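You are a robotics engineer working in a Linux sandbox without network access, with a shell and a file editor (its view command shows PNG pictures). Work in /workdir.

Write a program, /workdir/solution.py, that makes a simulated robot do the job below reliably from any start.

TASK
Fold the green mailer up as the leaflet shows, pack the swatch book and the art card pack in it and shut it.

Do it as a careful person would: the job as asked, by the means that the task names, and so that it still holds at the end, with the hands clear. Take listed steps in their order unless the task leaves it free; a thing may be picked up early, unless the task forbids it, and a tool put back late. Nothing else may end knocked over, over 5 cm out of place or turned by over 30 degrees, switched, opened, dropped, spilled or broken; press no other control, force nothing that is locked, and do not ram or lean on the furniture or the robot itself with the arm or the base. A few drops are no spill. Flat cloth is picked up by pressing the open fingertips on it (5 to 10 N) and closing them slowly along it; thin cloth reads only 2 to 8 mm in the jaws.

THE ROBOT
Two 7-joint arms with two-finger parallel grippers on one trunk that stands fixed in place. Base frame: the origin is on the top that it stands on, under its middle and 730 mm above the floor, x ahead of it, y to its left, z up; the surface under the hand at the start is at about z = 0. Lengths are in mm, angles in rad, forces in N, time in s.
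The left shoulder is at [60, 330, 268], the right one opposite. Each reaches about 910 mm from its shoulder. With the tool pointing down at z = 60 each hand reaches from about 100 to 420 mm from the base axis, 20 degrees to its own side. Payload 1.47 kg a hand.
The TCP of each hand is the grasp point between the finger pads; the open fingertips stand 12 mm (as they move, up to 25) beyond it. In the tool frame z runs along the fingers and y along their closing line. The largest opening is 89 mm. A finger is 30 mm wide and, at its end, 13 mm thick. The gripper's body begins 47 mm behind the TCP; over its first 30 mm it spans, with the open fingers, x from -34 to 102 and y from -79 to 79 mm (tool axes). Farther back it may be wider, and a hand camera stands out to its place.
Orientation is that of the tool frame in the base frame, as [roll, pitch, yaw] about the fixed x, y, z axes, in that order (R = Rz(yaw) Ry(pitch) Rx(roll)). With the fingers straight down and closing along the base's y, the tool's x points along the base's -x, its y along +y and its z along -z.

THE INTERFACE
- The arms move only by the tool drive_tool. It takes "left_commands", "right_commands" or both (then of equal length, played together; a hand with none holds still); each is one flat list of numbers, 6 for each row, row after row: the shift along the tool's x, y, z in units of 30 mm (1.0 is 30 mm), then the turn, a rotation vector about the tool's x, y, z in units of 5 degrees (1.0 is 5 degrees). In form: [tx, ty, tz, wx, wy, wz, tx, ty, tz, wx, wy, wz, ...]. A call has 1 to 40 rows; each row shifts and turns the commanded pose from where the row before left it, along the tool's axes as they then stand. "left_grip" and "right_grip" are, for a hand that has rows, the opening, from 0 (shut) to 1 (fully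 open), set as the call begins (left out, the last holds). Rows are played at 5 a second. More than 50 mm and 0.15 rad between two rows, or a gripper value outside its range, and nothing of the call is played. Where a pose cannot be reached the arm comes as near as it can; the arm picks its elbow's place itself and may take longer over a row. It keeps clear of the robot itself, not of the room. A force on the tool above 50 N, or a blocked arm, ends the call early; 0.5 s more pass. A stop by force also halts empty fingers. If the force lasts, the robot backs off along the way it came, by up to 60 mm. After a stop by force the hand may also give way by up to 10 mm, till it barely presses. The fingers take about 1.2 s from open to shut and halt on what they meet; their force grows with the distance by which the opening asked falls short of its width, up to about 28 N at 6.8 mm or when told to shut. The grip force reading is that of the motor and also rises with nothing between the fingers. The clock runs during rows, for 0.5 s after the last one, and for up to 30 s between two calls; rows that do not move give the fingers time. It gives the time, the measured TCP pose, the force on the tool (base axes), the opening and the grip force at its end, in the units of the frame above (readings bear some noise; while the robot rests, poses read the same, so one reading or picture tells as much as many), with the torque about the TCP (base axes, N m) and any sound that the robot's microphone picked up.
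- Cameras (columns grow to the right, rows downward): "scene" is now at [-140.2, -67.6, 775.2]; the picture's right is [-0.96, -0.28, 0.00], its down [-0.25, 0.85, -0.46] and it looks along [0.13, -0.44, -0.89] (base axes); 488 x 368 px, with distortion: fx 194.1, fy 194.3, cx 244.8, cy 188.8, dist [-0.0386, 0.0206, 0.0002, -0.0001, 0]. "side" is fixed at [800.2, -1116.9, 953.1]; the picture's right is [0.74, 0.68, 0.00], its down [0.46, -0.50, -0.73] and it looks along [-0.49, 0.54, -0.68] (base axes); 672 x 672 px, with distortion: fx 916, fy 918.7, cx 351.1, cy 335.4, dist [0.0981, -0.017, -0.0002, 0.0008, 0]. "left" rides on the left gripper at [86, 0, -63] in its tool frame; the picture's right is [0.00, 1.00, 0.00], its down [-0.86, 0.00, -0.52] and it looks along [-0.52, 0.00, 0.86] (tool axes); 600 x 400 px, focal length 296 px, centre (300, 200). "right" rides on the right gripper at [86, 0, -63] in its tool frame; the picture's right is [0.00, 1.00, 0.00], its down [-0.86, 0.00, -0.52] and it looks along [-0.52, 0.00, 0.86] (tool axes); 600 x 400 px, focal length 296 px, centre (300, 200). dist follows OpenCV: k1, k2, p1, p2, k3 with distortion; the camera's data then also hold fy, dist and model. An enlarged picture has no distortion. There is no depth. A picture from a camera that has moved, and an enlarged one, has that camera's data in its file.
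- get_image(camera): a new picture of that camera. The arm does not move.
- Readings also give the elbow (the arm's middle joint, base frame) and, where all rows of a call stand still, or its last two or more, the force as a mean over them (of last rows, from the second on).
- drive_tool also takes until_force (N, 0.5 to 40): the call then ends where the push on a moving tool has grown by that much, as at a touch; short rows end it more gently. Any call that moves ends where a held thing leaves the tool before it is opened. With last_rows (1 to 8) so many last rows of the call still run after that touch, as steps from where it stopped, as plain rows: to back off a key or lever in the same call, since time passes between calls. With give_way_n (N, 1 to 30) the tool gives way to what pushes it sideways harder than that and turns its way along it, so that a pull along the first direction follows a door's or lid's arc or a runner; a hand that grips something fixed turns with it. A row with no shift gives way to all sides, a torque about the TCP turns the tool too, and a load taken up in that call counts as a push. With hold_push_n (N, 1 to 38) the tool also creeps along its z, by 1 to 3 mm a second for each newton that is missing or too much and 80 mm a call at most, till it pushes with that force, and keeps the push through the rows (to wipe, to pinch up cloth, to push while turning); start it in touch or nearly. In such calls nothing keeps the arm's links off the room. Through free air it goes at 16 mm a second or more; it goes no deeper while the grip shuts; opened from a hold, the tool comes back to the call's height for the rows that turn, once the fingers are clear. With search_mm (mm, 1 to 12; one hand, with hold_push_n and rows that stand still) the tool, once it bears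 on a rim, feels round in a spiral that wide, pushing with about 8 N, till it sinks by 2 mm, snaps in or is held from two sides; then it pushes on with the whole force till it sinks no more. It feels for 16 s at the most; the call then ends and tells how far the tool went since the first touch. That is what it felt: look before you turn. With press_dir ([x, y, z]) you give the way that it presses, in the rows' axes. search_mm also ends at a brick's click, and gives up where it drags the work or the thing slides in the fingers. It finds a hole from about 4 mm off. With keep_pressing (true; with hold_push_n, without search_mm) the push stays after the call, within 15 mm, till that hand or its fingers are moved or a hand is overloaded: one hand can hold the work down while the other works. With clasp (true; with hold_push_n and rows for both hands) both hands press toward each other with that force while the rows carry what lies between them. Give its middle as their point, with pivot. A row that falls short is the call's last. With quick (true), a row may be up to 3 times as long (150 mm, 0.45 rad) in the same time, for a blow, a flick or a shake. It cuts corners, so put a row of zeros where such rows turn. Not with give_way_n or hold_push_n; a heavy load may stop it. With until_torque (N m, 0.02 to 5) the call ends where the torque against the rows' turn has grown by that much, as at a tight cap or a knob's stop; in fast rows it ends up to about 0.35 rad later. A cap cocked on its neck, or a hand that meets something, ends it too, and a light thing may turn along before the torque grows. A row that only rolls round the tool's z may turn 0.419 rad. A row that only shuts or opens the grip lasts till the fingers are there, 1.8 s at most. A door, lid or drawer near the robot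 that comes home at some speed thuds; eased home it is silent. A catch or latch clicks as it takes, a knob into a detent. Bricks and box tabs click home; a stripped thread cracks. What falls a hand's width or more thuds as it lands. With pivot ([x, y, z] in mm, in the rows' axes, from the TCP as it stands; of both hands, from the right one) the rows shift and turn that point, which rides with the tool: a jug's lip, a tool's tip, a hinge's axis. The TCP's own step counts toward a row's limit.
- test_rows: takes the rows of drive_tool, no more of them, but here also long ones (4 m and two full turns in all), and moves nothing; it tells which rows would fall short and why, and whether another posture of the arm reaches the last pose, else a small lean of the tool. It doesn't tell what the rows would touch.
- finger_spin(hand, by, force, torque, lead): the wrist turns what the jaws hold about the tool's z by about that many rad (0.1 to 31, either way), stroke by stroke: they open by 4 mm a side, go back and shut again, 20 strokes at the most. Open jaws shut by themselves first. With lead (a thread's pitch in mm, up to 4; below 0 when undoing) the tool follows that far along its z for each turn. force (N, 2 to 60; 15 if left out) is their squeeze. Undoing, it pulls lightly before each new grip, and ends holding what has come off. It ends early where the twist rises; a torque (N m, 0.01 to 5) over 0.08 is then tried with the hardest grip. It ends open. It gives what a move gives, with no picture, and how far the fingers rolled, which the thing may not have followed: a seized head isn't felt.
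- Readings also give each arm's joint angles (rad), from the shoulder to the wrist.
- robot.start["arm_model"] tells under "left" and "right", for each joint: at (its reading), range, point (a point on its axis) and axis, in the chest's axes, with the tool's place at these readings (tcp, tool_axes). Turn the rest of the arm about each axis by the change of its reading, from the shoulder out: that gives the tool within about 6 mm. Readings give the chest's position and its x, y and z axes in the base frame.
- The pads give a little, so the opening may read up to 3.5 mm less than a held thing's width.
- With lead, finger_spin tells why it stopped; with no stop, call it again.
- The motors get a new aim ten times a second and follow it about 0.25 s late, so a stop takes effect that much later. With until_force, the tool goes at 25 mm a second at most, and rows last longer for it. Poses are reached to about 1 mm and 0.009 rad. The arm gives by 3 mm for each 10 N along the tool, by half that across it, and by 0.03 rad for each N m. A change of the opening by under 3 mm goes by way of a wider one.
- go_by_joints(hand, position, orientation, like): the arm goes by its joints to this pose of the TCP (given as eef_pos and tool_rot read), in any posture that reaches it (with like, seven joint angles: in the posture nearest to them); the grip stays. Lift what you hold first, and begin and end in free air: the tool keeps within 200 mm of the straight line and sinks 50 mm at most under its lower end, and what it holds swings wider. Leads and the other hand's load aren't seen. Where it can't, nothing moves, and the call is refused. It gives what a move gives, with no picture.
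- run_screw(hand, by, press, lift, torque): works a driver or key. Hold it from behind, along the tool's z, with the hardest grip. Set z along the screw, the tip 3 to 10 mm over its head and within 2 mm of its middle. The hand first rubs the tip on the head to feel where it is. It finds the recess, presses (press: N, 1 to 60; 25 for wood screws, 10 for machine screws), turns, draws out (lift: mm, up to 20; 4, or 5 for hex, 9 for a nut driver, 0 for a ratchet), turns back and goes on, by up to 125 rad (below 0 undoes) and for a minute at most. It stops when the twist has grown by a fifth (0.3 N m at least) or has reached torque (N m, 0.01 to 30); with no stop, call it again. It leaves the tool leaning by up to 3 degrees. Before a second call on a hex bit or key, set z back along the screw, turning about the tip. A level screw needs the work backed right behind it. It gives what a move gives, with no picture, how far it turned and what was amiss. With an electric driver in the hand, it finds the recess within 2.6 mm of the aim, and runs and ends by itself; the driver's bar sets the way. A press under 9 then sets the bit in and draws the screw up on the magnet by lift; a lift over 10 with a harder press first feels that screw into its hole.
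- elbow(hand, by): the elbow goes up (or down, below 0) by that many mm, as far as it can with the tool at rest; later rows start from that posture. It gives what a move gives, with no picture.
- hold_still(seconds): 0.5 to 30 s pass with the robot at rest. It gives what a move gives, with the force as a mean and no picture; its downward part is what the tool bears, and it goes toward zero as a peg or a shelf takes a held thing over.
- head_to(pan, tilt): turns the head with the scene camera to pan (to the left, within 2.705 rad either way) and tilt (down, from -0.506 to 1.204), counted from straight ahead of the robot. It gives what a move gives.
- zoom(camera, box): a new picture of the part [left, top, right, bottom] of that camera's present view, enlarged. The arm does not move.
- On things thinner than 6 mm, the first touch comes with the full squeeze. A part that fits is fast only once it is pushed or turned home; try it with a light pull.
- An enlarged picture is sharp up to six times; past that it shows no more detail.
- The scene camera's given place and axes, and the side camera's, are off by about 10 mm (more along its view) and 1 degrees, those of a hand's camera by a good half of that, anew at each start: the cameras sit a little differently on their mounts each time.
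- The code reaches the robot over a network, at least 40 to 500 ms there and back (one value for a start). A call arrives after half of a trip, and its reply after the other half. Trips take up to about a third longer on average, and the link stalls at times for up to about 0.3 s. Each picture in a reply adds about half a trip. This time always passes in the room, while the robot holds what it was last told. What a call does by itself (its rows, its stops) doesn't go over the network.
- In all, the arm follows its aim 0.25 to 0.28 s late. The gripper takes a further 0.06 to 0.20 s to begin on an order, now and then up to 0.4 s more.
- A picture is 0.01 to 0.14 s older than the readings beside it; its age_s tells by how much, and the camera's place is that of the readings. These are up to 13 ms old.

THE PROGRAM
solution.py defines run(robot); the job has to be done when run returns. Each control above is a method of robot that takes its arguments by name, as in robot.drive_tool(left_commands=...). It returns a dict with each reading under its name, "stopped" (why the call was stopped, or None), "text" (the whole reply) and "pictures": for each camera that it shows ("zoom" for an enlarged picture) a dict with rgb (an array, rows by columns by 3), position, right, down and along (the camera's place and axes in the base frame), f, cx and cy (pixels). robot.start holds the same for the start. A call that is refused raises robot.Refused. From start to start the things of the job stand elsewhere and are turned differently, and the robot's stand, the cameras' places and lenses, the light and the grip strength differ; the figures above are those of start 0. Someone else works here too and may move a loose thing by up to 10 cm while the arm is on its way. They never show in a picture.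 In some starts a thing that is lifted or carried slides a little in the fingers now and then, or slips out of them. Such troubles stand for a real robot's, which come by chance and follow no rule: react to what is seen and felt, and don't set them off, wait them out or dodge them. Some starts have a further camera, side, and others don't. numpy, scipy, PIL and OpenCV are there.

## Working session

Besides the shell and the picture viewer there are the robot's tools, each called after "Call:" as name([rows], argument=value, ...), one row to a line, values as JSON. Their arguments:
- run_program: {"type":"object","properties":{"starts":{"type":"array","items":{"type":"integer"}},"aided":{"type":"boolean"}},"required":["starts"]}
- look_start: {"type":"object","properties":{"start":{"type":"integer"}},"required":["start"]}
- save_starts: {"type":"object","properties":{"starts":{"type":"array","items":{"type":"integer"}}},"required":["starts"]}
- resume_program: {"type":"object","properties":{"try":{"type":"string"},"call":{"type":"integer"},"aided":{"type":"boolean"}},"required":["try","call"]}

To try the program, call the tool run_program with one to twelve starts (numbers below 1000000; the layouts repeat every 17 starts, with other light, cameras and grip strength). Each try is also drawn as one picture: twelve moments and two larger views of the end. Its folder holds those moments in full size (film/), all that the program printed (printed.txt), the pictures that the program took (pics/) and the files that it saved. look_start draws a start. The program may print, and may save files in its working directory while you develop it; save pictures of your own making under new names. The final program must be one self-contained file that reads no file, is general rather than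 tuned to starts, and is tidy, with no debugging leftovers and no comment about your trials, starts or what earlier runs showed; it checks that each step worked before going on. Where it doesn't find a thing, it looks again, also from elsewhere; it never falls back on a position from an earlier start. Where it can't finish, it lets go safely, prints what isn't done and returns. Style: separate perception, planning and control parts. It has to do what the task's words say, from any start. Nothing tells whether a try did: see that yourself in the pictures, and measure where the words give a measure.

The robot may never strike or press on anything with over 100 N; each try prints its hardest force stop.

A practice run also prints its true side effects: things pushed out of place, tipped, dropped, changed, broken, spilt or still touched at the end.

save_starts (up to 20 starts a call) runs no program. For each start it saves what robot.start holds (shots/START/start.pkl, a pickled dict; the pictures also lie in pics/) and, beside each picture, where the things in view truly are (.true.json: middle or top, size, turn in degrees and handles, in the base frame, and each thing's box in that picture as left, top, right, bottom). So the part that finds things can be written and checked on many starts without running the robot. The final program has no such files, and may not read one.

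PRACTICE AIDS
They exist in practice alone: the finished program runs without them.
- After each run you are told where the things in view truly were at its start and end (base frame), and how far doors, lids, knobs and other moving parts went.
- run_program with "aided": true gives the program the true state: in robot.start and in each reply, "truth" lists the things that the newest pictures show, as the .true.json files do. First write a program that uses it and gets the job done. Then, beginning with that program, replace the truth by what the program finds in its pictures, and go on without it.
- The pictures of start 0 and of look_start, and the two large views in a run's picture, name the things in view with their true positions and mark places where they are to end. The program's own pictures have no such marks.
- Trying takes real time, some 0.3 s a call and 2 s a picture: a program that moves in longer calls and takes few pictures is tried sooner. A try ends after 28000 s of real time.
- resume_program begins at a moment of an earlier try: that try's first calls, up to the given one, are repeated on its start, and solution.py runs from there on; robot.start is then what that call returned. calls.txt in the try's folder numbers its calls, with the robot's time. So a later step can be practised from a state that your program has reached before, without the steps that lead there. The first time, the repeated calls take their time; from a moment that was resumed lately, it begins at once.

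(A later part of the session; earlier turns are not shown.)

```bash
cd /workdir; cat lib0.py lib1.py model.py
```

```text
import numpy as np
from scipy.spatial.transform import Rotation as Rot
np.set_printoptions(precision=1,suppress=True,linewidth=200)
def unit(v):
    v=np.asarray(v,float); return v/np.linalg.norm(v)
def T(R,p):
    M=np.eye(4); M[:3,:3]=R; M[:3,3]=p; return M
def rotv(v): return Rot.from_rotvec(v).as_matrix()
def axes(z,y):
    z=unit(z); y=unit(np.asarray(y,float)-z*np.dot(y,z)); return np.column_stack([np.cross(y,z),y,z])
LOG=[]
class Bot:
    def __init__(s,robot):
        s.r=robot; s.ey={}; s.last=robot.start; s.cmd={h:s.pose(h) for h in('left','right')}; s.truth={}; s.take(robot.start)
    def take(s,r):
        if 'left_eef_pos' in r:
            s.last=r
            for h in('left','right'):
                if abs(r[h+'_elbow'][1])>412 and r['time_s']>6 and s.ey.get(h,0)<abs(r[h+'_elbow'][1])-3: print('ELBOW',h,r['time_s'],r[h+'_elbow'])
                s.ey[h]=abs(r[h+'_elbow'][1])
        if 'passed its limit' in (r.get('stopped') or '') or 'block' in (r.get('stopped') or ''): print('!!',r['time_s'],r['stopped'][:120])
        for l in r.get('text','').split('\n'):
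            if 'sound' in l or 'click' in l or 'heard' in l: print('SOUND',l[:150])
        for t in r.get('truth',[]) or []: s.truth[t['name'].replace('green mailer ','')]=t
        return r
    def pose(s,h): return T(Rot.from_euler('xyz',s.last[h+'_tool_rot']).as_matrix(),s.last[h+'_eef_pos'])
    def F(s,h): return np.array(s.last[h+'_ft_force'])
    def rows(s,A,way,step,ang):
        out=[]
        for B in way:
            w=Rot.from_matrix(A[:3,:3].T@B[:3,:3]).as_rotvec(); d=B[:3,3]-A[:3,3]
            n=max(1,int(np.ceil(max(np.linalg.norm(d)/step,np.linalg.norm(w)/ang)-1e-6)))
            R=A[:3,:3]
            for i in range(n):
                out.append(np.r_[R.T@d/n/30,np.degrees(w)/n/5]); R=R@rotv(w/n)
            A=B
        return out
    def move(s,h,way,step=30,ang=0.12,grip=None,still=0,meas=False,**kw):
        if isinstance(way,np.ndarray): way=[way]
        rows=s.rows(s.pose(h) if meas else s.cmd[h],way,step,ang)+[np.zeros(6)]*still
        for i in range(0,len(rows),40):
            a={h+'_commands':[float(x) for x in np.concatenate(rows[i:i+40])]}
            if grip is not None: a[h+'_grip']=grip
            q0=s.last[h+'_joint angles']; P0=s.pose(h); r=s.take(s.r.drive_tool(**a,**kw)); LOG.append((h,q0,P0,rows[i:i+40],r[h+'_joint angles'],r['stopped']))
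            if r['stopped']: break
        if 'short' in r['text']: print('SHORT',[l for l in r['text'].split('\n') if 'short' in l][0][:200])
        s.cmd[h]=way[-1].copy() if not r['stopped'] and 'hold_push_n' not in kw else s.pose(h)
        return r
    def jump(s,h,P,like=None):
        kw={} if like is None else {'like':like}
        r=s.take(s.r.go_by_joints(hand=h,position=P[:3,3].tolist(),orientation=Rot.from_matrix(P[:3,:3]).as_euler('xyz').tolist(),**kw)); s.cmd[h]=P.copy(); return r
    def look(s,c='side'):
        s.truth={}; r=s.take(s.r.get_image(camera=c)); return r
    def angles(s):
        return ' '.join(f"{''.join(w[0] for w in n.split())}={t['now']:.0f}" for n,t in sorted(s.truth.items()) if 'now' in t)+(' M=%s %s tilt %s'%(s.truth['green mailer']['centre'],s.truth['green mailer']['yaw'],s.truth['green mailer']['tilt']) if 'green mailer' in s.truth else '')
    def say(s,h,tag=''):
        print(tag,h[0],s.pose(h)[:3,3],'F',s.F(h),'w',s.last[h+'_width'],'ey %.0f'%s.last[h+'_elbow'][1],(s.last['stopped'] or '').replace('the force on the tool changed by as much as was asked','touch').split(';')[0][:150])
def frame(t):
    return T(rotv([0,0,np.radians(t['yaw'])]),[t['centre'][0],t['centre'][1],0])
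Z=np.array([0,0,1.])
def tip(w): return 12.2+np.sqrt(55**2-(w/2-8.985)**2)-42.04
PTS=np.array([[0,0,0],[0,0,0],[0,0,293],[52.5,0,293],[-25,0,635.5],[-25,0,635.5],[-101,0,732.5]])
LO=np.array([-3.054,-2.024,-3.054,-0.052,-3.054,-1.658,-3.054]);HI=np.array([3.054,2.059,3.054,3.159,3.054,3.106,3.054])
def fk(h,q):
    sg=1 if h=='right' else -1
    R=np.eye(3); p=np.array([60,-330.*sg,268]); prev=np.zeros(3); ax=[];pt=[]
    for i in range(7):
        p=p+R@(PTS[i]-prev); prev=PTS[i]; c,s=np.cos(q[i]),np.sin(q[i])
        if i%2: a=R[:,1]; R=R@np.array([[c,0,s],[0,1,0],[-s,0,c]])
        else: a=R[:,2]*sg; s*=sg; R=R@np.array([[c,-s,0],[s,c,0],[0,0,1]])
        ax.append(a);pt.append(p)
    return T(R@np.diag([-1,-1,1]),p+R@[0,0,149.8]),np.array(ax),np.array(pt)
def pcost(q,ax,pt):
    ey=abs(pt[3,1])-390; g=np.zeros(7)
    c=0.5*q[2]**2+0.6*q[4]**2+12*max(q[3]-2.6,0)**2+4*max(abs(q[6])-2.6,0)**2+(max(ey,0)/40)**2
    g[2]=q[2]; g[4]=1.2*q[4]; g[3]=24*max(q[3]-2.6,0); g[6]=8*max(abs(q[6])-2.6,0)*np.sign(q[6])
    if ey>0: g[:3]+=2*ey/1600*np.sign(pt[3,1])*np.cross(ax[:3],pt[3]-pt[:3])[:,1]
    return c,g
def ik(h,P,q,it=60):
    q=np.array(q,float)
    for k in range(it):
        X,ax,pt=fk(h,q)
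        e=np.r_[(P[:3,3]-X[:3,3])/300,Rot.from_matrix(P[:3,:3]@X[:3,:3].T).as_rotvec()]
        J=np.vstack([np.cross(ax,X[:3,3]-pt).T/300,ax.T])
        Ji=J.T@np.linalg.inv(J@J.T+1e-4*np.eye(6))
        c,g=pcost(q,ax,pt)
        n=(np.eye(7)-Ji@J)@g*0.1*(k<it-6); n*=min(1,0.08/(np.abs(n).max()+1e-9))
        d=Ji@e-n
        q=np.clip(q+d*min(1,0.4/(np.abs(d).max()+1e-9)),LO+0.03,HI-0.03)
    return q,np.linalg.norm(e),c
def seed(h,P):
    sg=1 if h=='right' else -1
    a=np.arctan2(P[1,3]+330*sg,P[0,3]-60); best=None
    for q7 in(-2.5,-1,1,2.5):
        q,e,c=ik(h,P,[a*sg,0,0,2,0,1.1,q7])
        c+=e*300
        if best is None or c<best[0]: best=(c,q,e)
    return best[1],best[2]
def goto(b,h,P):
    q,e=seed(h,P); r=b.jump(h,P,like=q.tolist()); 
    if r['stopped'] or e>0.01: print('goto',h,e,r['stopped'])
    return r
def hinge_pose(H,u,beta,w,feat,uz,flip=1):
    """hand leaning outward by beta; feat = offset along outer dir of the reference tip point"""
    b=np.radians(beta); zt=-Z*np.cos(b)-u*np.sin(b); n=u*np.cos(b)-Z*np.sin(b)
    p=H+u*uz[0]+Z*uz[1]
    return T(axes(zt,n*flip),p-tip(w)*zt-feat*n)
LOCAL={'front wall':(0,-54),'back wall':(0,54),'left outer wall':(-88.3,0),'right outer wall':(88.3,0)}
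def mframe(tr):
    m=tr['green mailer']; c=np.array(m['centre'][:2]); a0=np.radians(m['yaw'])
    A=[(0,0)];B=[c]
    for n,l in LOCAL.items():
        if n in tr: A.append(l);B.append(tr[n]['pivot'][:2])
    for s,n in((-1,'left'),(1,'right')):
        if all(abs(tr.get(n+k,{'now':9})['now'])<3 for k in(' outer wall',' wall top',' inner wall')):
            A+=[(s*186.05,0),(s*156.1,0),(s*149.3,0)];B+=[tr[n+' inner wall']['centre'][:2],tr[n+' inner wall']['pivot'][:2],tr[n+' wall top']['pivot'][:2]]
    A=np.array(A,float);B=np.array(B,float); a,bb=A-A.mean(0),B-B.mean(0)
    k=2500
    th=np.arctan2((a[:,0]*bb[:,1]-a[:,1]*bb[:,0]).sum()+k*np.sin(a0),(a*bb).sum()+k*np.cos(a0)); R=rotv([0,0,th])
    return T(R,np.r_[B.mean(0)-R[:2,:2]@A.mean(0),0])
def on_panel(H,u,alpha,r,w,flip=1,lean=0):
    """hand in the panel's plane at fold angle alpha, fingertips at radius r"""
    a=np.radians(alpha); d=u*np.cos(a)+Z*np.sin(a); n=u*np.sin(a)-Z*np.cos(a)
    zt=rotv(n*np.radians(lean))@-d
    return T(axes(zt,n*flip),H+1.5*Z+d*r-tip(w)*zt)
X=np.array([1.,0,0]);Y=np.array([0,1.,0])
def sh(P,d):
    Q=P.copy(); Q[:3,3]+=d; return Q
def place(R,p,feat): return T(R,np.asarray(p,float)-R@np.asarray(feat,float))
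def lean(u,beta,cam=1,side=0):
    """tool x = cam*u, top leaning toward u by beta, and toward cross(Z,u) by side"""
    b=np.radians(beta); z=-Z*np.cos(b)-u*np.sin(b); x=cam*(u*np.cos(b)-Z*np.sin(b))
    return rotv(-u*np.radians(side))@np.column_stack([x,np.cross(z,x),z])
def touch(b,h,d,f=3,step=3):
    r=b.move(h,sh(b.cmd[h],d),step=step,until_force=f); b.cmd[h]=b.pose(h); return r
def hold(b,h,p,R,N=28,jump=True,high=60,keep=True):
    P=place(R,p,[0,0,24.4])
    if jump: ready(b,h,sh(P,Z*high))
    b.move(h,sh(P,Z*14),grip=0,still=2); touch(b,h,-Z*25,5)
    o=unit(np.r_[(np.array([60,330. if h=='left' else -330])-p[:2]),0])
    b.move(h,sh(b.cmd[h],-Z*N*0.24+o*N*0.15),step=4)
    for i in range(4):
        F=b.F(h); b.move(h,sh(b.cmd[h],np.r_[F[:2]*0.4,(F[2]-N)*0.22]),step=4)
        if b.F(h)[2]>0.85*N: break
    if keep: b.move(h,[b.cmd[h]],still=3,hold_push_n=N,keep_pressing=True,press_dir=(R.T@-Z).tolist())
    b.say(h,'hold')
def unhold(b,h,up=60):
    b.move(h,sh(b.pose(h),Z*up),meas=True)
def drag(b,h,goal,R):
    for i in range(6):
        b.look(h); M=mframe(b.truth); d=np.r_[goal,0]-M[:3,3]
        if np.linalg.norm(d)<4: break
        s=d/0.42; s*=min(1,150/np.linalg.norm(s))
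        P=place(R,M[:3,3]+3*Z-(s-d)/2,[0,0,24.4])
        b.move(h,sh(P,Z*12),grip=0); touch(b,h,-Z*25); b.move(h,sh(b.cmd[h],-Z*2)); b.move(h,sh(b.cmd[h],s),step=12); b.move(h,sh(b.cmd[h],Z*70))
    print('dragged',i,M[:3,3])
def ang(b,cam='side'):
    b.look(cam); print('   ',b.angles())
def ang2(b):
    t={}
    for c in('side','scene','left','right'):
        b.look(c); t.update(b.truth)
    b.truth=t; print('   ',b.angles())
def boxes(w):
    return np.array([[-16,16,-w/2-13,w/2+13,-25,tip(w)],[-20,20,-min(79,w/2+34),min(79,w/2+34),-60,-25],[-15,15,-90,90,-95,-50],[-34,31,-58,58,-165,-47],[-60,-30,-18,18,-135,-80],[70,112,-22,22,-110,-55],[31,70,-10,10,-130,-100],[-45,45,-45,45,-260,-160]],float)
def cloud(w):
    out=[]
    for B in boxes(w):
        g=np.stack(np.meshgrid(*[np.linspace(B[2*i],B[2*i+1],int((B[2*i+1]-B[2*i])/14)+2) for i in range(3)]),-1).reshape(-1,3); out.append(g)
    return np.vstack(out)
def sdf(P,w,pts):
    q=(pts-P[:3,3])@P[:3,:3]; B=boxes(w); d=np.maximum(B[:,0::2]-q[:,None],q[:,None]-B[:,1::2])
    return (np.linalg.norm(np.maximum(d,0),axis=2)+np.minimum(d.max(2),0)).min(1)
def gap(way,w,Q,wq):
    c=cloud(wq)@Q[:3,:3].T+Q[:3,3]
    return round(min(sdf(P,w,c).min() for P in way),1)
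def D(u,a): return u*np.cos(np.radians(a))+Z*np.sin(np.radians(a))
def lift_edge(b,h,E,u,R,ft,pre=6):
    P=place(R,E+u*7,ft)
    b.move(h,sh(P,Z*10),grip=0,still=2); touch(b,h,-Z*12,2); b.say(h,'table')
    touch(b,h,-u*20,5,step=2); b.say(h,'edge')
    P=b.cmd[h]; b.move(h,sh(P,-u*pre-Z*0.3*pre)); b.say(h,'pre')
    return P
def upright(R):
    z=R[:,2]; w=np.cross(z,-Z); n=np.linalg.norm(w)
    return R if n<1e-6 else rotv(w/n*np.arctan2(n,-z[2]))@R
def ready(b,h,P,z=130,via=None):
    """joint move to an upright pose near P, then rows"""
    s=np.array([60,330. if h=='left' else -330,0]); p=np.r_[P[:2,3] if via is None else via,0]; d=p-s; r=np.linalg.norm(d)
    p=s+d*max(1,320/r); p[2]=max(z,P[2,3])
    goto(b,h,T(upright(P[:3,:3]),p))
    return b.move(h,[T(P[:3,:3],np.r_[P[:2,3],p[2]]),P])
def reach(b,h,way):
    rows=b.rows(b.cmd[h],way,45,0.14)
    return b.r.test_rows(**{h+'_commands':[float(x) for x in np.concatenate(rows[:40])]})['text'][:260]
def getM(b,quiet=False):
    t={}
    for c in('side','scene','left','right'):
        b.look(c); t.update(b.truth)
    b.truth=t
    if not quiet: print('   ',b.angles())
    M=mframe(t); return M,(lambda x,y,z=0:(M@[x,y,z,1])[:3])
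HOME={'left':[350,260,200],'right':[350,-300,200]}
def home(b,h):
    P=b.pose(h); b.move(h,sh(P,Z*max(10,150-P[2,3])),meas=True); goto(b,h,T(lean(X,0,-1) if 0 else lean(Y,0,1 if h=='left' else -1),HOME[h]))
def carry(b,h,goal,yaw=90,xm=-40):
    M,W=getM(b,True); s=1 if h=='left' else -1
    R=lean(M[:3,0]*s,0); P=place(R,W(xm,-58,28),[0,0,24.4])
    ready(b,h,sh(P,Z*60)); b.move(h,b.cmd[h],grip=0.55,still=3); b.move(h,P); b.move(h,P,grip=0,still=5); b.say(h,'grip')
    G=T(rotv([0,0,np.radians(yaw)]),np.r_[goal,0]); Q=G@place(lean(X*s,0),[xm,-54,28],[0,0,24.4])
    b.move(h,Q,step=15); b.move(h,Q,grip=0.55,still=5); b.move(h,sh(Q,Z*70)); 
def move2(b,ways,step=30,ang=0.12,**kw):
    rows={h:b.rows(b.cmd[h],w,step,ang) for h,w in ways.items()}; n=max(len(r) for r in rows.values())
    for h,w in ways.items():
        if len(w)==1 and len(rows[h])<n:
            A=b.cmd[h]; d=np.linalg.norm(w[0][:3,3]-A[:3,3]); rows[h]=b.rows(A,w,max(d,1e-3)/n,ang)
        rows[h]+=[np.zeros(6)]*(n-len(rows[h]))
    r=b.take(b.r.drive_tool(**{h+'_commands':[float(x) for x in np.concatenate(v)] for h,v in rows.items()},**kw))
    for h,w in ways.items(): b.cmd[h]=b.pose(h) if r['stopped'] else w[-1].copy()
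    return r
def zoom(b,p,half=70,cam='side'):
    pic=b.r.get_image(camera=cam)['pictures'][cam]; d=np.asarray(p)-pic['position']; z=d@pic['along']
    u=pic['cx']+pic['f']*(d@pic['right'])/z; v=pic['cy']+pic['f']*(d@pic['down'])/z
    b.r.zoom(camera=cam,box=[int(u-half),int(v-half),int(u+half),int(v+half)])
# name: (parent, hinge point, hinge axis, outline) in the flat blank's frame
def _panels():
    P={'base':(None,None,None,[(-88.3,-54),(88.3,-54),(88.3,54),(-88.3,54)])}
    P['front']=('base',(0,-54),(-1,0),[(-84.8,-54),(-84.8,-114),(-10,-114),(-7,-107),(0,-104),(7,-107),(10,-114),(84.8,-114),(84.8,-54)])
    P['back']=('base',(0,54),(1,0),[(84.8,54),(84.8,115.2),(-84.8,115.2),(-84.8,54)])
    P['lid']=('back',(0,115.2),(1,0),[(77,115.2),(77,219.5),(-77,219.5),(-77,115.2)])
    P['tuck']=('lid',(0,219.5),(1,0),[(72.5,219.5),(72.5,254),(67,268),(53,274),(-53,274),(-67,268),(-72.5,254),(-72.5,219.5)])
    for s,n in((1,'+'),(-1,'-')):
        f=lambda pts:[(s*x,y) for x,y in pts][::s]
        ear=[(84.8,56),(133.5,56),(133.5,97.5),(109.3,110.5),(84.8,113)]
        P['bear'+n]=('back',(s*84.8,0),(0,-s),f(ear))
        P['fear'+n]=('front',(s*84.8,0),(0,-s),f([(x,-y) for x,y in ear][::-1]))
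        P['wing'+n]=('lid',(s*77,0),(0,-s),f([(77,117),(88,119),(100,126),(116,141),(128,161),(128,194),(77,212)]))
        P['outer'+n]=('base',(s*88.3,0),(0,-s),f([(88.3,-54),(149.3,-54),(149.3,54),(88.3,54)]))
        P['top'+n]=('outer'+n,(s*149.3,0),(0,-s),f([(149.3,-51),(156.1,-51),(156.1,51),(149.3,51)]))
        P['inner'+n]=('top'+n,(s*156.1,0),(0,-s),f([(156.1,-51),(213.5,-48),(213.5,-38),(217.4,-38),(217.4,-18),(213.5,-18),(213.5,18),(217.4,18),(217.4,38),(213.5,38),(213.5,48),(156.1,51)]))
    return P
PANELS=_panels()
def frames(fold):
    out={}
    for n,(par,pt,ax,_) in PANELS.items():
        if par is None: out[n]=np.eye(4); continue
        R=rotv(np.r_[ax,0]*np.radians(fold.get(n,0))); p=np.r_[pt,1.5]
        out[n]=out[par]@T(R,p-R@p)
    return out
def outline(fold,M=np.eye(4),z=1.5):
    F=frames(fold)
    return {n:(np.c_[np.array(v[3],float),np.full(len(v[3]),z),np.ones(len(v[3]))]@(M@F[n]).T)[:,:3] for n,v in PANELS.items()}
def _fill(poly,step=5):
    import cv2
    poly=np.array(poly,np.float32); lo,hi=poly.min(0),poly.max(0)
    g=[(x,y) for x in np.arange(lo[0],hi[0],step) for y in np.arange(lo[1],hi[1],step) if cv2.pointPolygonTest(poly,(float(x),float(y)),False)>=0]
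    for a,c in zip(poly,np.roll(poly,-1,0)): g+=list(np.linspace(a,c,int(np.linalg.norm(c-a)/step)+2))
    g=np.array(g); return np.c_[g,np.full(len(g),1.5),np.ones(len(g))]
FILL={n:_fill(v[3]) for n,v in PANELS.items()}
def clear(P,w,fold,M=np.eye(4),lim=12):
    F=frames(fold); out={}
    for n in PANELS:
        d=sdf(P,w,(FILL[n]@(M@F[n]).T)[:,:3]).min()-1.5
        if d<lim: out[n]=round(d)
    return out
TN={'front wall':'front','back wall':'back','lid':'lid','tuck flap':'tuck'}
for a,n in(('right','+'),('left','-')):
    TN.update({a+' front ear':'fear'+n,a+' back ear':'bear'+n,a+' lid wing':'wing'+n,a+' outer wall':'outer'+n,a+' wall top':'top'+n,a+' inner wall':'inner'+n})
def folds(tr): return {TN[n]:t['now'] for n,t in tr.items() if n in TN}
def _ang(s):
    f=folds(s.truth); m=s.truth.get('green mailer')
    return ' '.join(f'{n}={f[n]:.0f}' for n in PANELS if n in f and abs(f[n])>=1.5)+' ?'+','.join(n for n in list(PANELS)[1:] if n not in f)+(' M=%s %s tilt %s'%(m['centre'],m['yaw'],m['tilt']) if m else '')
Bot.angles=_ang
```

```bash
cd /workdir; cat lib2.py lib3.py lib4.py
```

```text
def front(b,top=150):
    M,W=getM(b)
    u=-M[:3,1]; ex=M[:3,0]
    hold(b,'left',W(14,28,3),lean(rotv([0,0,-0.7])@-u,24),32)
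    h='right'; R=lean(u,0,-1); ft=[16,0,24.4]
    ready(b,h,place(R,W(-22,-140,70),ft))
    P=lift_edge(b,h,W(-22,-114),u,R,ft,10)
    H0=(P@np.r_[ft,1])[:3]-60*u
    b.move(h,[place(R,H0+50*D(u,a)+Z*np.interp(a,[0,38],[-3,0]),ft) for a in (9,18,28,38)],step=12)
    H=H0-ex*22; at=lambda x,z,k=0: place(lean(u,0,-1,side=-12*k),H+u*x+Z*z-ex*18*k,ft)
    b.move(h,[sh(b.cmd[h],u*18),at(68,25),at(66,2)])
    def pt(a):
        p=38*D(X,a)+1.5*D(X,a-90)+1.5*Z; return at(p[0],p[2],1)
    way=[pt(a) for a in np.linspace(90,top,6)]
    b.move(h,[at(54,2),at(52,12),at(49,20),at(44,28),at(37,34),at(20,38,.5)]+way,step=12)
    b.move(h,way[::-1]+[sh(way[0],u*25),sh(way[0],u*25+Z*60)],step=20)
    home(b,'left')
inv=np.linalg.inv
def station(x,y,yaw=90): return T(rotv([0,0,np.radians(yaw)]),[x,y,0])
def wall_grip(xm,r,ln):
    """tool pose in the flat front wall's frame; camera and lean toward the side that xm is on"""
    s=np.sign(xm); a=np.radians(ln); z=np.array([-s*np.sin(a),np.cos(a),0]); x=np.array([s*np.cos(a),np.sin(a),0])
    return place(np.column_stack([x,np.cross(z,x),z]),[xm,-54-r,1.5],[0,0,24.4])
def held(M,th,G): return M@frames({'front':th})['front']@G
def grip_wall(b,h,M,G,th=90):
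    P=held(M,th,G); up=-P[:3,2]
    ready(b,h,sh(P,up*70)); b.move(h,b.cmd[h],grip=0.75,still=3); b.move(h,P); b.move(h,P,grip=0,still=6); b.say(h,'grip')
def let_go(b,h):
    P=b.cmd[h]; b.move(h,P,grip=0.75,still=5); b.move(h,sh(P,-P[:3,2]*75))
def swung(M,phi): return M@inv(frames({'back':phi})['back'])
def back(b):
    M,W=getM(b); G=wall_grip(-55,22,5); A,B='right','left'
    grip_wall(b,A,M,G)
    S=station(285,-120); b.move(A,held(S,90,G),step=15)
    W=lambda x,y,z=0:(S@[x,y,z,1])[:3]
    hold(b,B,W(62,96,3),lean(S[:3,1],12),20,keep=False)
    at=lambda p,psi:held(swung(S,p),psi-p,G)
    b.move(A,[at(p,90-p/8) for p in np.linspace(10,80,8)],step=15); b.say(A,'swung'); ang(b)
    b.move(A,[at(p,90-p/8) for p in np.linspace(70,42,4)],step=20)
    P=b.pose(B); b.move(B,[sh(P,Z*25),sh(P,Z*50+Y*60),sh(P,Z*150+Y*170+X*110)],meas=True)
    b.move(A,[at(p,90) for p in(30,15,0)]+[at(0,60)],step=20); let_go(b,A)
def back2(b,top=142):
    M,W=getM(b); A,B='right','left'; ex,u=M[:3,0],M[:3,1]; a0=folds(b.truth).get('back',34)-2
    hold(b,A,W(-192,-10,3),rotv(Y*0.15)@lean(-ex,0),28,keep=False)
    H=W(-10,54,1.5); ft=[-16,0,24.4]
    def at(r,a,dz=0,ln=0,xm=0): return place(lean(u,ln),H+r*D(u,a)+2*D(u,a-90)+Z*dz+ex*xm,ft)
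    P=at(222,a0,-35); ready(b,B,sh(P,u*12+Z*80),via=[220,-60]); b.move(B,sh(P,u*12),grip=0); b.say(B,'behind')
    b.move(B,[at(220,a,-35) for a in np.linspace(a0,85,6)],step=15)
    b.move(B,[at(170,100,0,10),at(120,110,0,12),at(70,112,0,12),at(45,112,0,12)],step=15)
    b.move(B,[at(45,125,0,5),at(45,135),at(45,top+8)],step=8); b.say(B,'top'); ang(b)
    b.move(B,[at(45,a,0,12) for a in(130,112)]+[at(60,100,0,20),at(100,85,0,25),at(120,66,0,30),sh(at(150,66,0,25),ex*120),sh(at(170,80,0,0),ex*250),sh(at(170,120,0,0),ex*290)],step=15); ang(b)
def front2(b,top=150):
    M,W=getM(b); B='left'; ex,u=M[:3,0],-M[:3,1]; H=W(-25,-54,1.5); ft=[16,0,24.4]
    at=lambda x,z: place(lean(u,0,-1),H+u*x+Z*z,ft)
    def pt(a):
        p=42*D(X,a)+1.5*D(X,a-90); return at(p[0],p[2])
    goto(b,B,T(lean(u,0,1),[380,-120,160]))
    at=lambda x,z: place(lean(u,0,1),H+u*x+Z*z,[-16,0,24.4])
    b.move(B,[at(55,90),at(55,20)]); b.move(B,[at(40,25),at(20,38)]+[pt(a) for a in(90,110,125,135,top)],step=10); b.say(B,'top')
    b.move(B,[pt(a) for a in(125,110,90)]+[at(30,45),at(35,110)]); home(b,'left'); unhold(b,'right',100)

FING=np.array([(x,y*k,24.4-d) for x in(-16,16) for y in(-1,1) for k,d in((6.3,0),(13,8),(13,30))])
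def tilt(yaw,toward,by):
    """hand with its camera toward yaw, its top leaning toward a heading (degrees in the box frame)"""
    d=lambda a:np.array([np.cos(np.radians(a)),np.sin(np.radians(a)),0])
    return rotv(np.cross(Z,d(toward))*np.radians(by))@lean(d(yaw),0)
def mirror(P,s):
    if s>0: return P
    return np.diag([-1,1,1,1])@P@np.diag([1,-1,1,1])
def ear_pose(end,wall,a,R,r=33,hgt=24):
    """shut fingers touching the outer face of the +x ear"""
    n,e=(('front','fear+'),('back','bear+'))[end>0]
    F=frames({n:wall,e:a})[e]; p=(F@[84.8+r,end*(54+hgt),0,1])[:3]; out=-F[:3,2]
    P=place(R,p+out*45,[0,0,24.4]); q=(FILL[e]@F.T)[:,:3]
    for i in range(6): P=sh(P,-out*(sdf(P,0,q).min()-1.5))
    return P
def ears(b,s,S,G,back=78):
    B='left' if s>0 else 'right'; w=lambda P:S@mirror(P,s)
    A='right' if s>0 else 'left'; way=fear_way(80); b.move(A,held(S,80,G))
    ready(b,B,w(sh(way[0],Z*70))); b.move(B,w(way[0]),grip=0); b.move(B,[w(P) for P in way[:-3]],step=12)
    for P in way[-3:]:
        b.move(B,w(P),step=12); b.say(B,'fear'); b.say(A); ang(b)
    b.move(B,[w(P) for P in way[::-1][:5]]+[w(sh(way[7],X*20+Z*70))],step=20); ang(b)
    way=bear_way(back)
    b.move(B,[w(sh(way[3],X*45+Z*30)),w(sh(way[0],X*40+Z*5)),w(way[0])])
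    b.move(B,[w(P) for P in way],step=12); b.say(B,'bear'); ang(b)
    b.move(B,[w(P) for P in way[::-1][:5]]+[w(sh(way[7],X*40+Z*70)),w(T(tilt(-90,0,0),[400,-130,130]))],step=20); ang(b)
def roll(b,s,S,G,top=65):
    A='right' if s>0 else 'left'; n='outer'+'-+'[s>0]
    at=lambda a:held(S@inv(frames({n:a})[n]),85,G)
    b.move(A,[at(a) for a in np.linspace(8,top,8)],step=20); b.say(A,'rolled'); ang(b)
    b.move(A,[at(a) for a in np.linspace(top,20,6)],step=20); ang(b); b.move(A,[at(10),at(0),held(S,90,G)]); b.say(A); ang(b)
def side(b,s,S,a0=32):
    B='left' if s>0 else 'right'; R=tilt(-90,-90,12)
    def at(x,z,w=60):  # inner pad's lower edge
        return S@mirror(place(R,[x+w/2,-8,z],[0,0,tip(w)]),s)
    a0=folds(b.truth)['outer'+'-+'[s>0]]; arc=[(88.3+129*np.cos(np.radians(a))+7,max(6,129*np.sin(np.radians(a))-22)) for a in np.linspace(a0,90,8)]
    b.move(B,[at(arc[0][0]+18,90),at(arc[0][0]+18,arc[0][1])],grip=60/89)
    b.move(B,[at(*p) for p in arc],step=12); b.say(B,'up'); ang(b)
    for x,z in((72,104),(53,89),(44,67)):
        b.move(B,at(x,z),step=10); b.say(B,(x,z)); ang(b)
    for x,z,w in((46,44,56),(56,28,42),(68,20,27),(77,17,14),(80,17,0)):
        b.move(B,at(x,z,max(w,10)),grip=w/89,step=6,still=3); b.say(B,(x,z)); ang(b)
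    b.move(B,at(70,17,30),grip=30/89,still=3); b.move(B,at(70,110,30)); ang2(b)
def follow(h,way):
    q,e=seed(h,way[0]); out=[]
    for P in way:
        q,e,c=ik(h,P,q,6); q,e,c=ik(h,P,q,6); _,ax,pt=fk(h,q); out.append((q[3],abs(pt[3,1]),pt[3,0],q[5],abs(q[6]),e))
    o=np.array(out); return 'q4 %.2f ey %.0f ex %.0f q6 %.1f..%.1f q7 %.1f e %.3f'%(o[:,0].max(),o[:,1].max(),o[:,2].min(),o[:,3].min(),o[:,3].max(),o[:,4].max(),o[:,5].max())
def leaf(way,w=0):
    c=cloud(w); m=1e9
    for P in way:
        q=c@P[:3,:3].T+P[:3,3]; m=min(m,((393+0.12*q[:,1]+0.73*q[:,2]-q[:,0])*0.8).min())
    return round(m)
def fear_way(wall=90): 
    R=tilt(0,-90,8); return [ear_pose(-1,wall,a,R) for a in np.linspace(-15,150,12)]
def bear_way(back=78):
    f=lambda a,v:np.interp(a,[0,90],v)
    return [ear_pose(1,back,a,tilt(0,f(a,[-8,-70]),f(a,[38,32])),f(a,[44,34]),f(a,[30,26])) for a in np.linspace(-35,145,13)]
class Stop(Exception): pass
def go(b,h,way,**kw):
    r=b.move(h,way,**kw)
    if r['stopped'] and 'left the tool' in r['stopped']: print('left tool'); return go(b,h,way if isinstance(way,np.ndarray) else way[-1],**kw)
    if r['stopped'] or 'short' in r['text']: b.say(h,'STOP'); raise Stop
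def run(robot):
    b=Bot(robot)
    try: job(b)
    except Stop: ang2(b)
    import pickle; pickle.dump(LOG,open('log.pkl','wb'))
def arms(s): return ('right','left')[::s]
def st(s,x,y,yaw): return station(x,y*s,90+(yaw-90)*s)
def wgrip(s): return wall_grip(-55*s,24,5)
def bear3(back=82,top=145):
    f=lambda a,v:np.interp(a,[0,90],v)
    return [ear_pose(1,back,a,tilt(0,f(a,[-8,-65]),f(a,[34,32])),f(a,[46,34]),f(a,[20,24])) for a in np.linspace(-42,top,13)]
def ears3(b,s,S,hb=104,hf=80,top=146):
    A,B=arms(s); G=wgrip(s); w=lambda P:S@mirror(P,s)
    go(b,A,held(S,hb,G),step=15); way=bear3(82,top); ang(b)
    ready(b,B,w(sh(way[0],X*35+Z*70))); go(b,B,[w(sh(way[0],X*20+Z*15)),w(way[0])],grip=0)
    go(b,B,[w(P) for P in way[:6]],step=12); b.say(B,'bear'); ang(b)
    go(b,B,[w(P) for P in way[6:]],step=12); b.say(B,'bear'); ang(b)
    go(b,B,[w(P) for P in way[::-1][:5]]+[w(sh(way[8],X*45+Z*50))],step=20); ang(b)
    go(b,A,held(S,hf,G),step=15); way=[ear_pose(-1,hf,a,tilt(0,-90,8)) for a in np.linspace(-15,top,12)]
    go(b,B,[w(sh(way[0],Z*70+X*10)),w(way[0])]); go(b,B,[w(P) for P in way],step=12); b.say(B,'fear'); ang(b)
    go(b,B,[w(P) for P in way[::-1][:5]]+[w(sh(way[7],X*25+Z*70))],step=20); ang(b)
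def side3(b,s,S,hw=88):
    A,B=arms(s); G=wgrip(s); w=lambda P:S@mirror(P,s)
    def ramp(a,out=0,ln=None):
        ln=np.interp(a,[15,45],[28,0]) if ln is None else ln
        R=rotv(X*np.radians(np.interp(a,[20,70],[0,12])))@tilt(-90,0,ln)
        return w(place(R,np.array([88.3+out,-4,1.5])+127*D(X,a),[0,13,24.4-26]))
    go(b,B,[sh(ramp(15,45),Z*70),ramp(15,45)])
    piv=np.array([-133.*s,0,0]); R=rotv(-Y*s*np.radians(7)); go(b,A,held(S@T(R,piv-R@piv),hw,G)); ang(b)
    go(b,B,ramp(16,0),step=12); go(b,A,held(S,hw,G)); ang(b)
    go(b,B,[ramp(a) for a in np.linspace(22,90,8)],step=12); b.say(B,'up'); ang(b)
    at=lambda x,z,o=60: w(place(tilt(-90,-90,12),[x+o/2,-4,z],[0,0,tip(o)]))
    go(b,B,[at(115,104,0)]); go(b,B,[at(104,104)],grip=60/89,still=3); ang(b)
    for x,z in((72,104),(53,89),(44,67)):
        go(b,B,at(x,z),step=10); b.say(B,(x,z)); ang(b)
    for x,z,o in((46,44,56),(56,28,42),(68,20,27),(77,17,14),(80,17,0)):
        go(b,B,at(x,z,max(o,10)),grip=o/89,step=6,still=3); b.say(B,(x,z)); ang(b)
    P=at(70,17,30); go(b,B,P,grip=30/89,still=3); go(b,B,sh(P,-P[:3,2]*90)); ang2(b)
def back3(b,a0=58,N=30):
    M,W=getM(b); A,B='right','left'; ex,u=M[:3,0],M[:3,1]
    hold(b,A,W(-192,-10,3),rotv(Y*0.15)@lean(-ex,0),28,keep=False)
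    H=W(-10,54,1.5); ft=[-16,0,24.4]
    def at(r,a,dz=0,ln=0,xm=0): return place(lean(u,ln),H+r*D(u,a)+2*D(u,a-90)+Z*dz+ex*xm,ft)
    P=at(222,a0,-35); ready(b,B,sh(P,u*12+Z*80),via=[260,-60]); go(b,B,sh(P,u*12),grip=0)
    go(b,B,[at(220,a,-35) for a in np.linspace(a0,85,4)]+[at(170,100,0,10),at(120,110,0,12),at(70,112,0,12),at(55,112,0,12)],step=15)
    go(b,B,[at(55,125,0,5),at(55,138),at(55,148,-4)],step=8)
    for a,dz in((155,-8),(158,-10),(161,-12),(163,-14)):
        go(b,B,at(55,a,dz),step=4); b.say(B,a); ang(b)
        if b.F(B)[2]>N: break
    go(b,B,[at(55,140),at(55,125,0,8),at(55,110,0,14),at(55,95,0,20),at(60,70,0,25)],step=12); ang(b)
    go(b,B,[at(120,66,0,25),at(200,70,0,15),at(260,72,0,0),sh(at(260,72,0,0),X*200)],step=20); unhold(b,A,100)
    goto(b,B,T(b.cmd[B][:3,:3],[400,150,240]))
def nudge(b,s,S):
    A,B=arms(s); w=lambda x,y,z:S@mirror(place(tilt(0,0,8),[x,y,z],[0,0,24.4]),s)
    go(b,A,held(S,75,wgrip(s)))
    go(b,B,[w(165,20,115),w(165,115,115),w(122,115,112)]); go(b,B,w(122,52,112),step=10); ang(b)
    go(b,B,[w(122,90,112),w(170,90,115)],step=8); ang(b)
def dense(way,step=25,ang=0.1):
    out=[way[0]]
    for A,B in zip(way,way[1:]):
        w=Rot.from_matrix(A[:3,:3].T@B[:3,:3]).as_rotvec(); d=B[:3,3]-A[:3,3]
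        n=max(1,int(np.ceil(max(np.linalg.norm(d)/step,np.linalg.norm(w)/ang))))
        out+=[T(A[:3,:3]@rotv(w*i/n),A[:3,3]+d*i/n) for i in range(1,n+1)]
    return out
def jac(h,q):
    Xx,ax,pt=fk(h,q); return Xx,np.vstack([np.cross(ax,Xx[:3,3]-pt).T/1000,ax.T]),pt
def qstep(h,q,P,n=2):
    for it in range(n):
        Xx,J,pt=jac(h,q); e=np.r_[(P[:3,3]-Xx[:3,3])/1000,Rot.from_matrix(P[:3,:3]@Xx[:3,:3].T).as_rotvec()]
        q=q+J.T@np.linalg.solve(J@J.T+1e-7*np.eye(6),e)
    return q,pt
def sim(h,q,way):
    Q=[];E=[]
    for P in dense(way,35,0.15):
        q,pt=qstep(h,q,P); Q.append(q);E.append(pt[3])
    return np.array(Q),np.array(E)
def family(h,P,n=10,d=0.2):
    q0,e=seed(h,P); out=[q0]
    for sg in(1,-1):
        q=q0; prev=None
        for i in range(n):
            nv=np.linalg.svd(jac(h,q)[1])[2][-1]; nv=nv*sg*np.sign(nv[0]) if prev is None else nv*np.sign(nv@prev); prev=nv
            q,pt=qstep(h,q+nv*d,P,4)
            if (q<LO).any() or (q>HI).any(): break
            out=out+[q] if sg>0 else [q]+out
    return out
def pscore(h,Q,E):
    sg=1 if h=='left' else -1; ey=E[:,1]*sg
    return min((410-ey.max())/100,(E[:,0].min()+90)/100,(ey.min()-130)/100,np.minimum(Q-LO,HI-Q).min()*3,(E[:,2].min()-380)/100,Q[:,5].min()*2)-0.02*abs(Q[0,2])
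def posture(h,way):
    best=max(((pscore(h,*sim(h,q,way)),q) for q in family(h,way[0])[::2]),key=lambda t:t[0])
    return best
def entry(h,P,z=130,via=None):
    s=np.array([60,330. if h=='left' else -330,0]); p=np.r_[P[:2,3] if via is None else via,0]; d=p-s; r=np.linalg.norm(d)
    p=s+d*max(1,320/r); p[2]=max(z,P[2,3]); return [T(upright(P[:3,:3]),p),T(P[:3,:3],np.r_[P[:2,3],p[2]]),P]
def enter(b,h,way,z=130,via=None):
    pre=entry(h,way[0],z,via); sc,q=posture(h,pre+way); print('posture',h,'%.2f'%sc,q)
    r=b.jump(h,pre[0],like=q.tolist()); go(b,h,pre[1:])
def shift(b,h,S0,S1,th,G):
    go(b,h,held(S1,th,G),step=15)
def ears4(b,s,S,hb=104,hf=80,top=146,bk=82):
    A,B=arms(s); G=wgrip(s); w=lambda P:S@mirror(P,s)
    go(b,A,held(S,hb,G),step=15); way=[w(P) for P in bear3(bk,top)]; ex=S[:3,0]*s; ang(b)
    fw=[w(ear_pose(-1,hf,a,tilt(0,-90,8))) for a in np.linspace(-15,top,12)]
    p1=[sh(way[0],ex*35+Z*70),sh(way[0],ex*20+Z*15)]+way; p2=way[::-1][:5]+[sh(way[8],ex*45+Z*50)]
    p3=[sh(fw[0],Z*70+ex*10)]+fw; p4=fw[::-1][:5]+[sh(fw[7],ex*25+Z*70)]
    enter(b,B,p1+p2+p3+p4); go(b,B,p1[1:3],grip=0)
    go(b,B,way[:6],step=12); b.say(B,'bear'); ang(b)
    go(b,B,way[6:],step=12); b.say(B,'bear'); ang(b)
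    go(b,B,p2,step=20); ang(b)
    go(b,A,held(S,hf,G),step=15)
    go(b,B,p3[:2]); go(b,B,fw[:-3],step=12); b.say(B,'fear'); ang(b); go(b,B,fw[-3:],step=8); b.say(B,'fear'); ang(b)
    go(b,B,p4,step=20); ang(b)
def ramp(a,out=0):
    R=rotv(X*np.radians(np.interp(a,[20,70],[0,12])))@tilt(-90,0,np.interp(a,[15,45],[28,0]))
    return place(R,np.array([88.3+out,-4,1.5])+127*D(X,a),[0,13,24.4-26])
def roller(x,z,o,ln=12,y=-4): return place(tilt(-90,-90,ln),[x+o/2,y,z],[0,0,tip(o)])
def side4(b,s,S,hw=88):
    A,B=arms(s); G=wgrip(s); w=lambda P:S@mirror(P,s); at=lambda *a:w(roller(*a))
    go(b,A,held(S,hw,G),step=15)
    up=[w(ramp(a)) for a in np.linspace(22,90,8)]
    enter(b,B,[sh(w(ramp(15,45)),Z*70),w(ramp(15,45))]+up+[at(72,104,60),at(44,67,60),at(77,20,16,35,26)],z=150); go(b,B,w(ramp(15,45)),grip=0)
    piv=np.array([-133.*s,0,0]); R=rotv(-Y*s*np.radians(7)); go(b,A,held(S@T(R,piv-R@piv),hw,G)); ang(b)
    go(b,B,w(ramp(16,0)),step=12); go(b,A,held(S,hw,G)); ang(b)
    go(b,B,up,step=12); b.say(B,'up'); ang(b)
    go(b,B,[at(115,104,0)]); go(b,B,[at(104,104,60)],grip=60/89,still=3); ang(b)
    go(b,B,[at(72,104,60),at(53,89,60),at(44,67,60)],step=10); b.say(B); ang(b)
    for x,z,o in((46,44,56),(56,28,42),(68,20,27)):
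        go(b,B,at(x,z,o),grip=o/89,step=6,still=3); b.say(B,(x,z)); ang(b)
    lock(b,s,S)
def lock(b,s,S):
    A,B=arms(s); at=lambda x,z,o: S@mirror(roller(x,z,o,35,26),s)
    go(b,B,at(66,32,30),step=6,grip=30/89)
    go(b,B,at(77,26,16),grip=16/89,step=6,still=3); b.say(B); ang(b)
    for z in(21,18,15,12,9,6):
        go(b,B,at(77,z,16),step=2); b.say(B,z)
        if b.F(B)[2]>23: break
    ang(b); P=at(79,z,12); go(b,B,P,grip=11/89,step=2,still=3); b.say(B); ang(b)
    go(b,B,P,grip=0,step=2,still=3); b.say(B); ang(b)
    P=at(70,z+3,30); go(b,B,P,grip=30/89,still=3); ang(b); go(b,B,sh(P,-P[:3,2]*90)); ang2(b)
def bear5(back=84,top=172):
    f=lambda a,v:np.interp(a,[0,90,170],v)
    return [ear_pose(1,back,a,tilt(0,f(a,[-8,-65,-75]),f(a,[34,32,36])),f(a,[46,34,30]),f(a,[20,24,24])) for a in np.linspace(-42,top,15)]
def fear5(wall=86,top=172):
    f=lambda a,v:np.interp(a,[0,90,170],v)
    return [ear_pose(-1,wall,a,tilt(0,f(a,[-90,-60,-20]),f(a,[8,10,10])),f(a,[33,33,28])) for a in np.linspace(-15,top,13)]
def wgrip(s): return wall_grip(-48*s,24,7)
def ears5(b,s,S,hb=104,hf=80,top=172,bk=84):
    A,B=arms(s); G=wgrip(s); w=lambda P:S@mirror(P,s)
    go(b,A,held(S,hb,G),step=15); way=[w(P) for P in bear5(bk,top)]; ex=S[:3,0]*s; ang(b)
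    fw=[w(P) for P in fear5(hf,top)]
    p1=[sh(way[0],ex*35+Z*70),sh(way[0],ex*20+Z*15)]+way; p2=way[::-1][:8]+[sh(way[7],ex*45+Z*50)]
    p3=[sh(fw[0],Z*70+ex*10)]+fw; p4=fw[::-1][:7]+[sh(fw[6],ex*25+Z*70)]
    enter(b,B,p1+p2+p3+p4); go(b,B,p1[1:3],grip=0)
    go(b,B,way[:-3],step=12); b.say(B,'bear'); ang(b)
    for P in way[-3:]: go(b,B,P,step=8); b.say(B,'bear'); ang(b)
    go(b,B,p2,step=20); ang(b)
    go(b,A,held(S,hf,G),step=15)
    go(b,B,p3[:2]); go(b,B,fw[:-3],step=12); b.say(B,'fear'); ang(b)
    for P in fw[-3:]: go(b,B,P,step=8); b.say(B,'fear'); ang(b)
    go(b,B,p4,step=20); ang(b)
def bear5(back=84,top=172):
    f=lambda a,v:np.interp(a,[0,80,130],v)
    return [ear_pose(1,back,a,tilt(f(a,[0,-35,-52]),f(a,[-8,-45,-57]),f(a,[34,33,34])),f(a,[46,35,31]),f(a,[20,30,36])) for a in np.linspace(-42,top,15)]
def side5(b,s,S,hw=88,far=133):
    A,B=arms(s); G=wgrip(s); w=lambda P:S@mirror(P,s); at=lambda *a:w(roller(*a))
    go(b,A,held(S,hw,G),step=15)
    up=[w(ramp(a)) for a in np.linspace(22,90,8)]
    enter(b,B,[sh(w(ramp(15,45)),Z*70),w(ramp(15,45))]+up+[at(72,104,60),at(44,67,60),at(77,20,16)],z=150); go(b,B,w(ramp(15,45)),grip=0)
    piv=np.array([-far*s,0,0]); R=rotv(-Y*s*43/(far+217)); go(b,A,held(S@T(R,piv-R@piv),hw,G))
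    go(b,B,w(ramp(16,0)),step=12); go(b,A,held(S,hw,G)); ang(b)
    go(b,B,up,step=12); b.say(B,'up'); ang(b)
    go(b,B,[at(115,104,0)]); go(b,B,[at(104,104,60)],grip=60/89,still=3)
    go(b,B,[at(72,104,60),at(53,89,60),at(44,67,60)],step=10); b.say(B); ang(b)
    for x,z,o in((46,44,56),(56,28,42),(68,20,27)):
        go(b,B,at(x,z,o),grip=o/89,step=6,still=3); b.say(B,(x,z)); ang(b)
    lock5(b,s,S)
def lock5(b,s,S):
    A,B=arms(s); at=lambda *a:S@mirror(roller(*a),s)
    for x,z,o,g in((75,18,17,14),(79,18,11,7),(80,18,10,0),(78,18,13,13)):
        go(b,B,at(x,z,o),grip=g/89,step=6,still=4); b.say(B,(x,z)); ang(b)
    P=at(70,20,30); go(b,B,P,grip=30/89,still=3); ang(b); go(b,B,sh(P,-P[:3,2]*70)); ang(b)
    P=S@mirror(place(tilt(-90,-90,10),[84,0,66],[0,0,24.4]),s)
    go(b,B,sh(P,Z*12),grip=0,still=4); touch(b,B,-Z*20,3); b.say(B); ang(b)
    for i in range(4):
        r=go(b,B,sh(b.cmd[B],-Z*4),step=2); b.say(B)
        if b.F(B)[2]>26: break
    go(b,B,sh(P,Z*60)); ang2(b)
def pscore(h,Q,E):
    sg=1 if h=='left' else -1; ey=E[:,1]*sg
    return min((np.hypot(np.maximum(E[:,0]+70,0),np.maximum(480-ey,0)).min()-130)/100,(440-ey.max())/100,(E[:,0].min()+110)/100,(ey.min()-130)/100,np.minimum(Q-LO,HI-Q).min()*3,(E[:,2].min()-380)/100,Q[:,5].min()*2)-0.02*abs(Q[0,2])
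```

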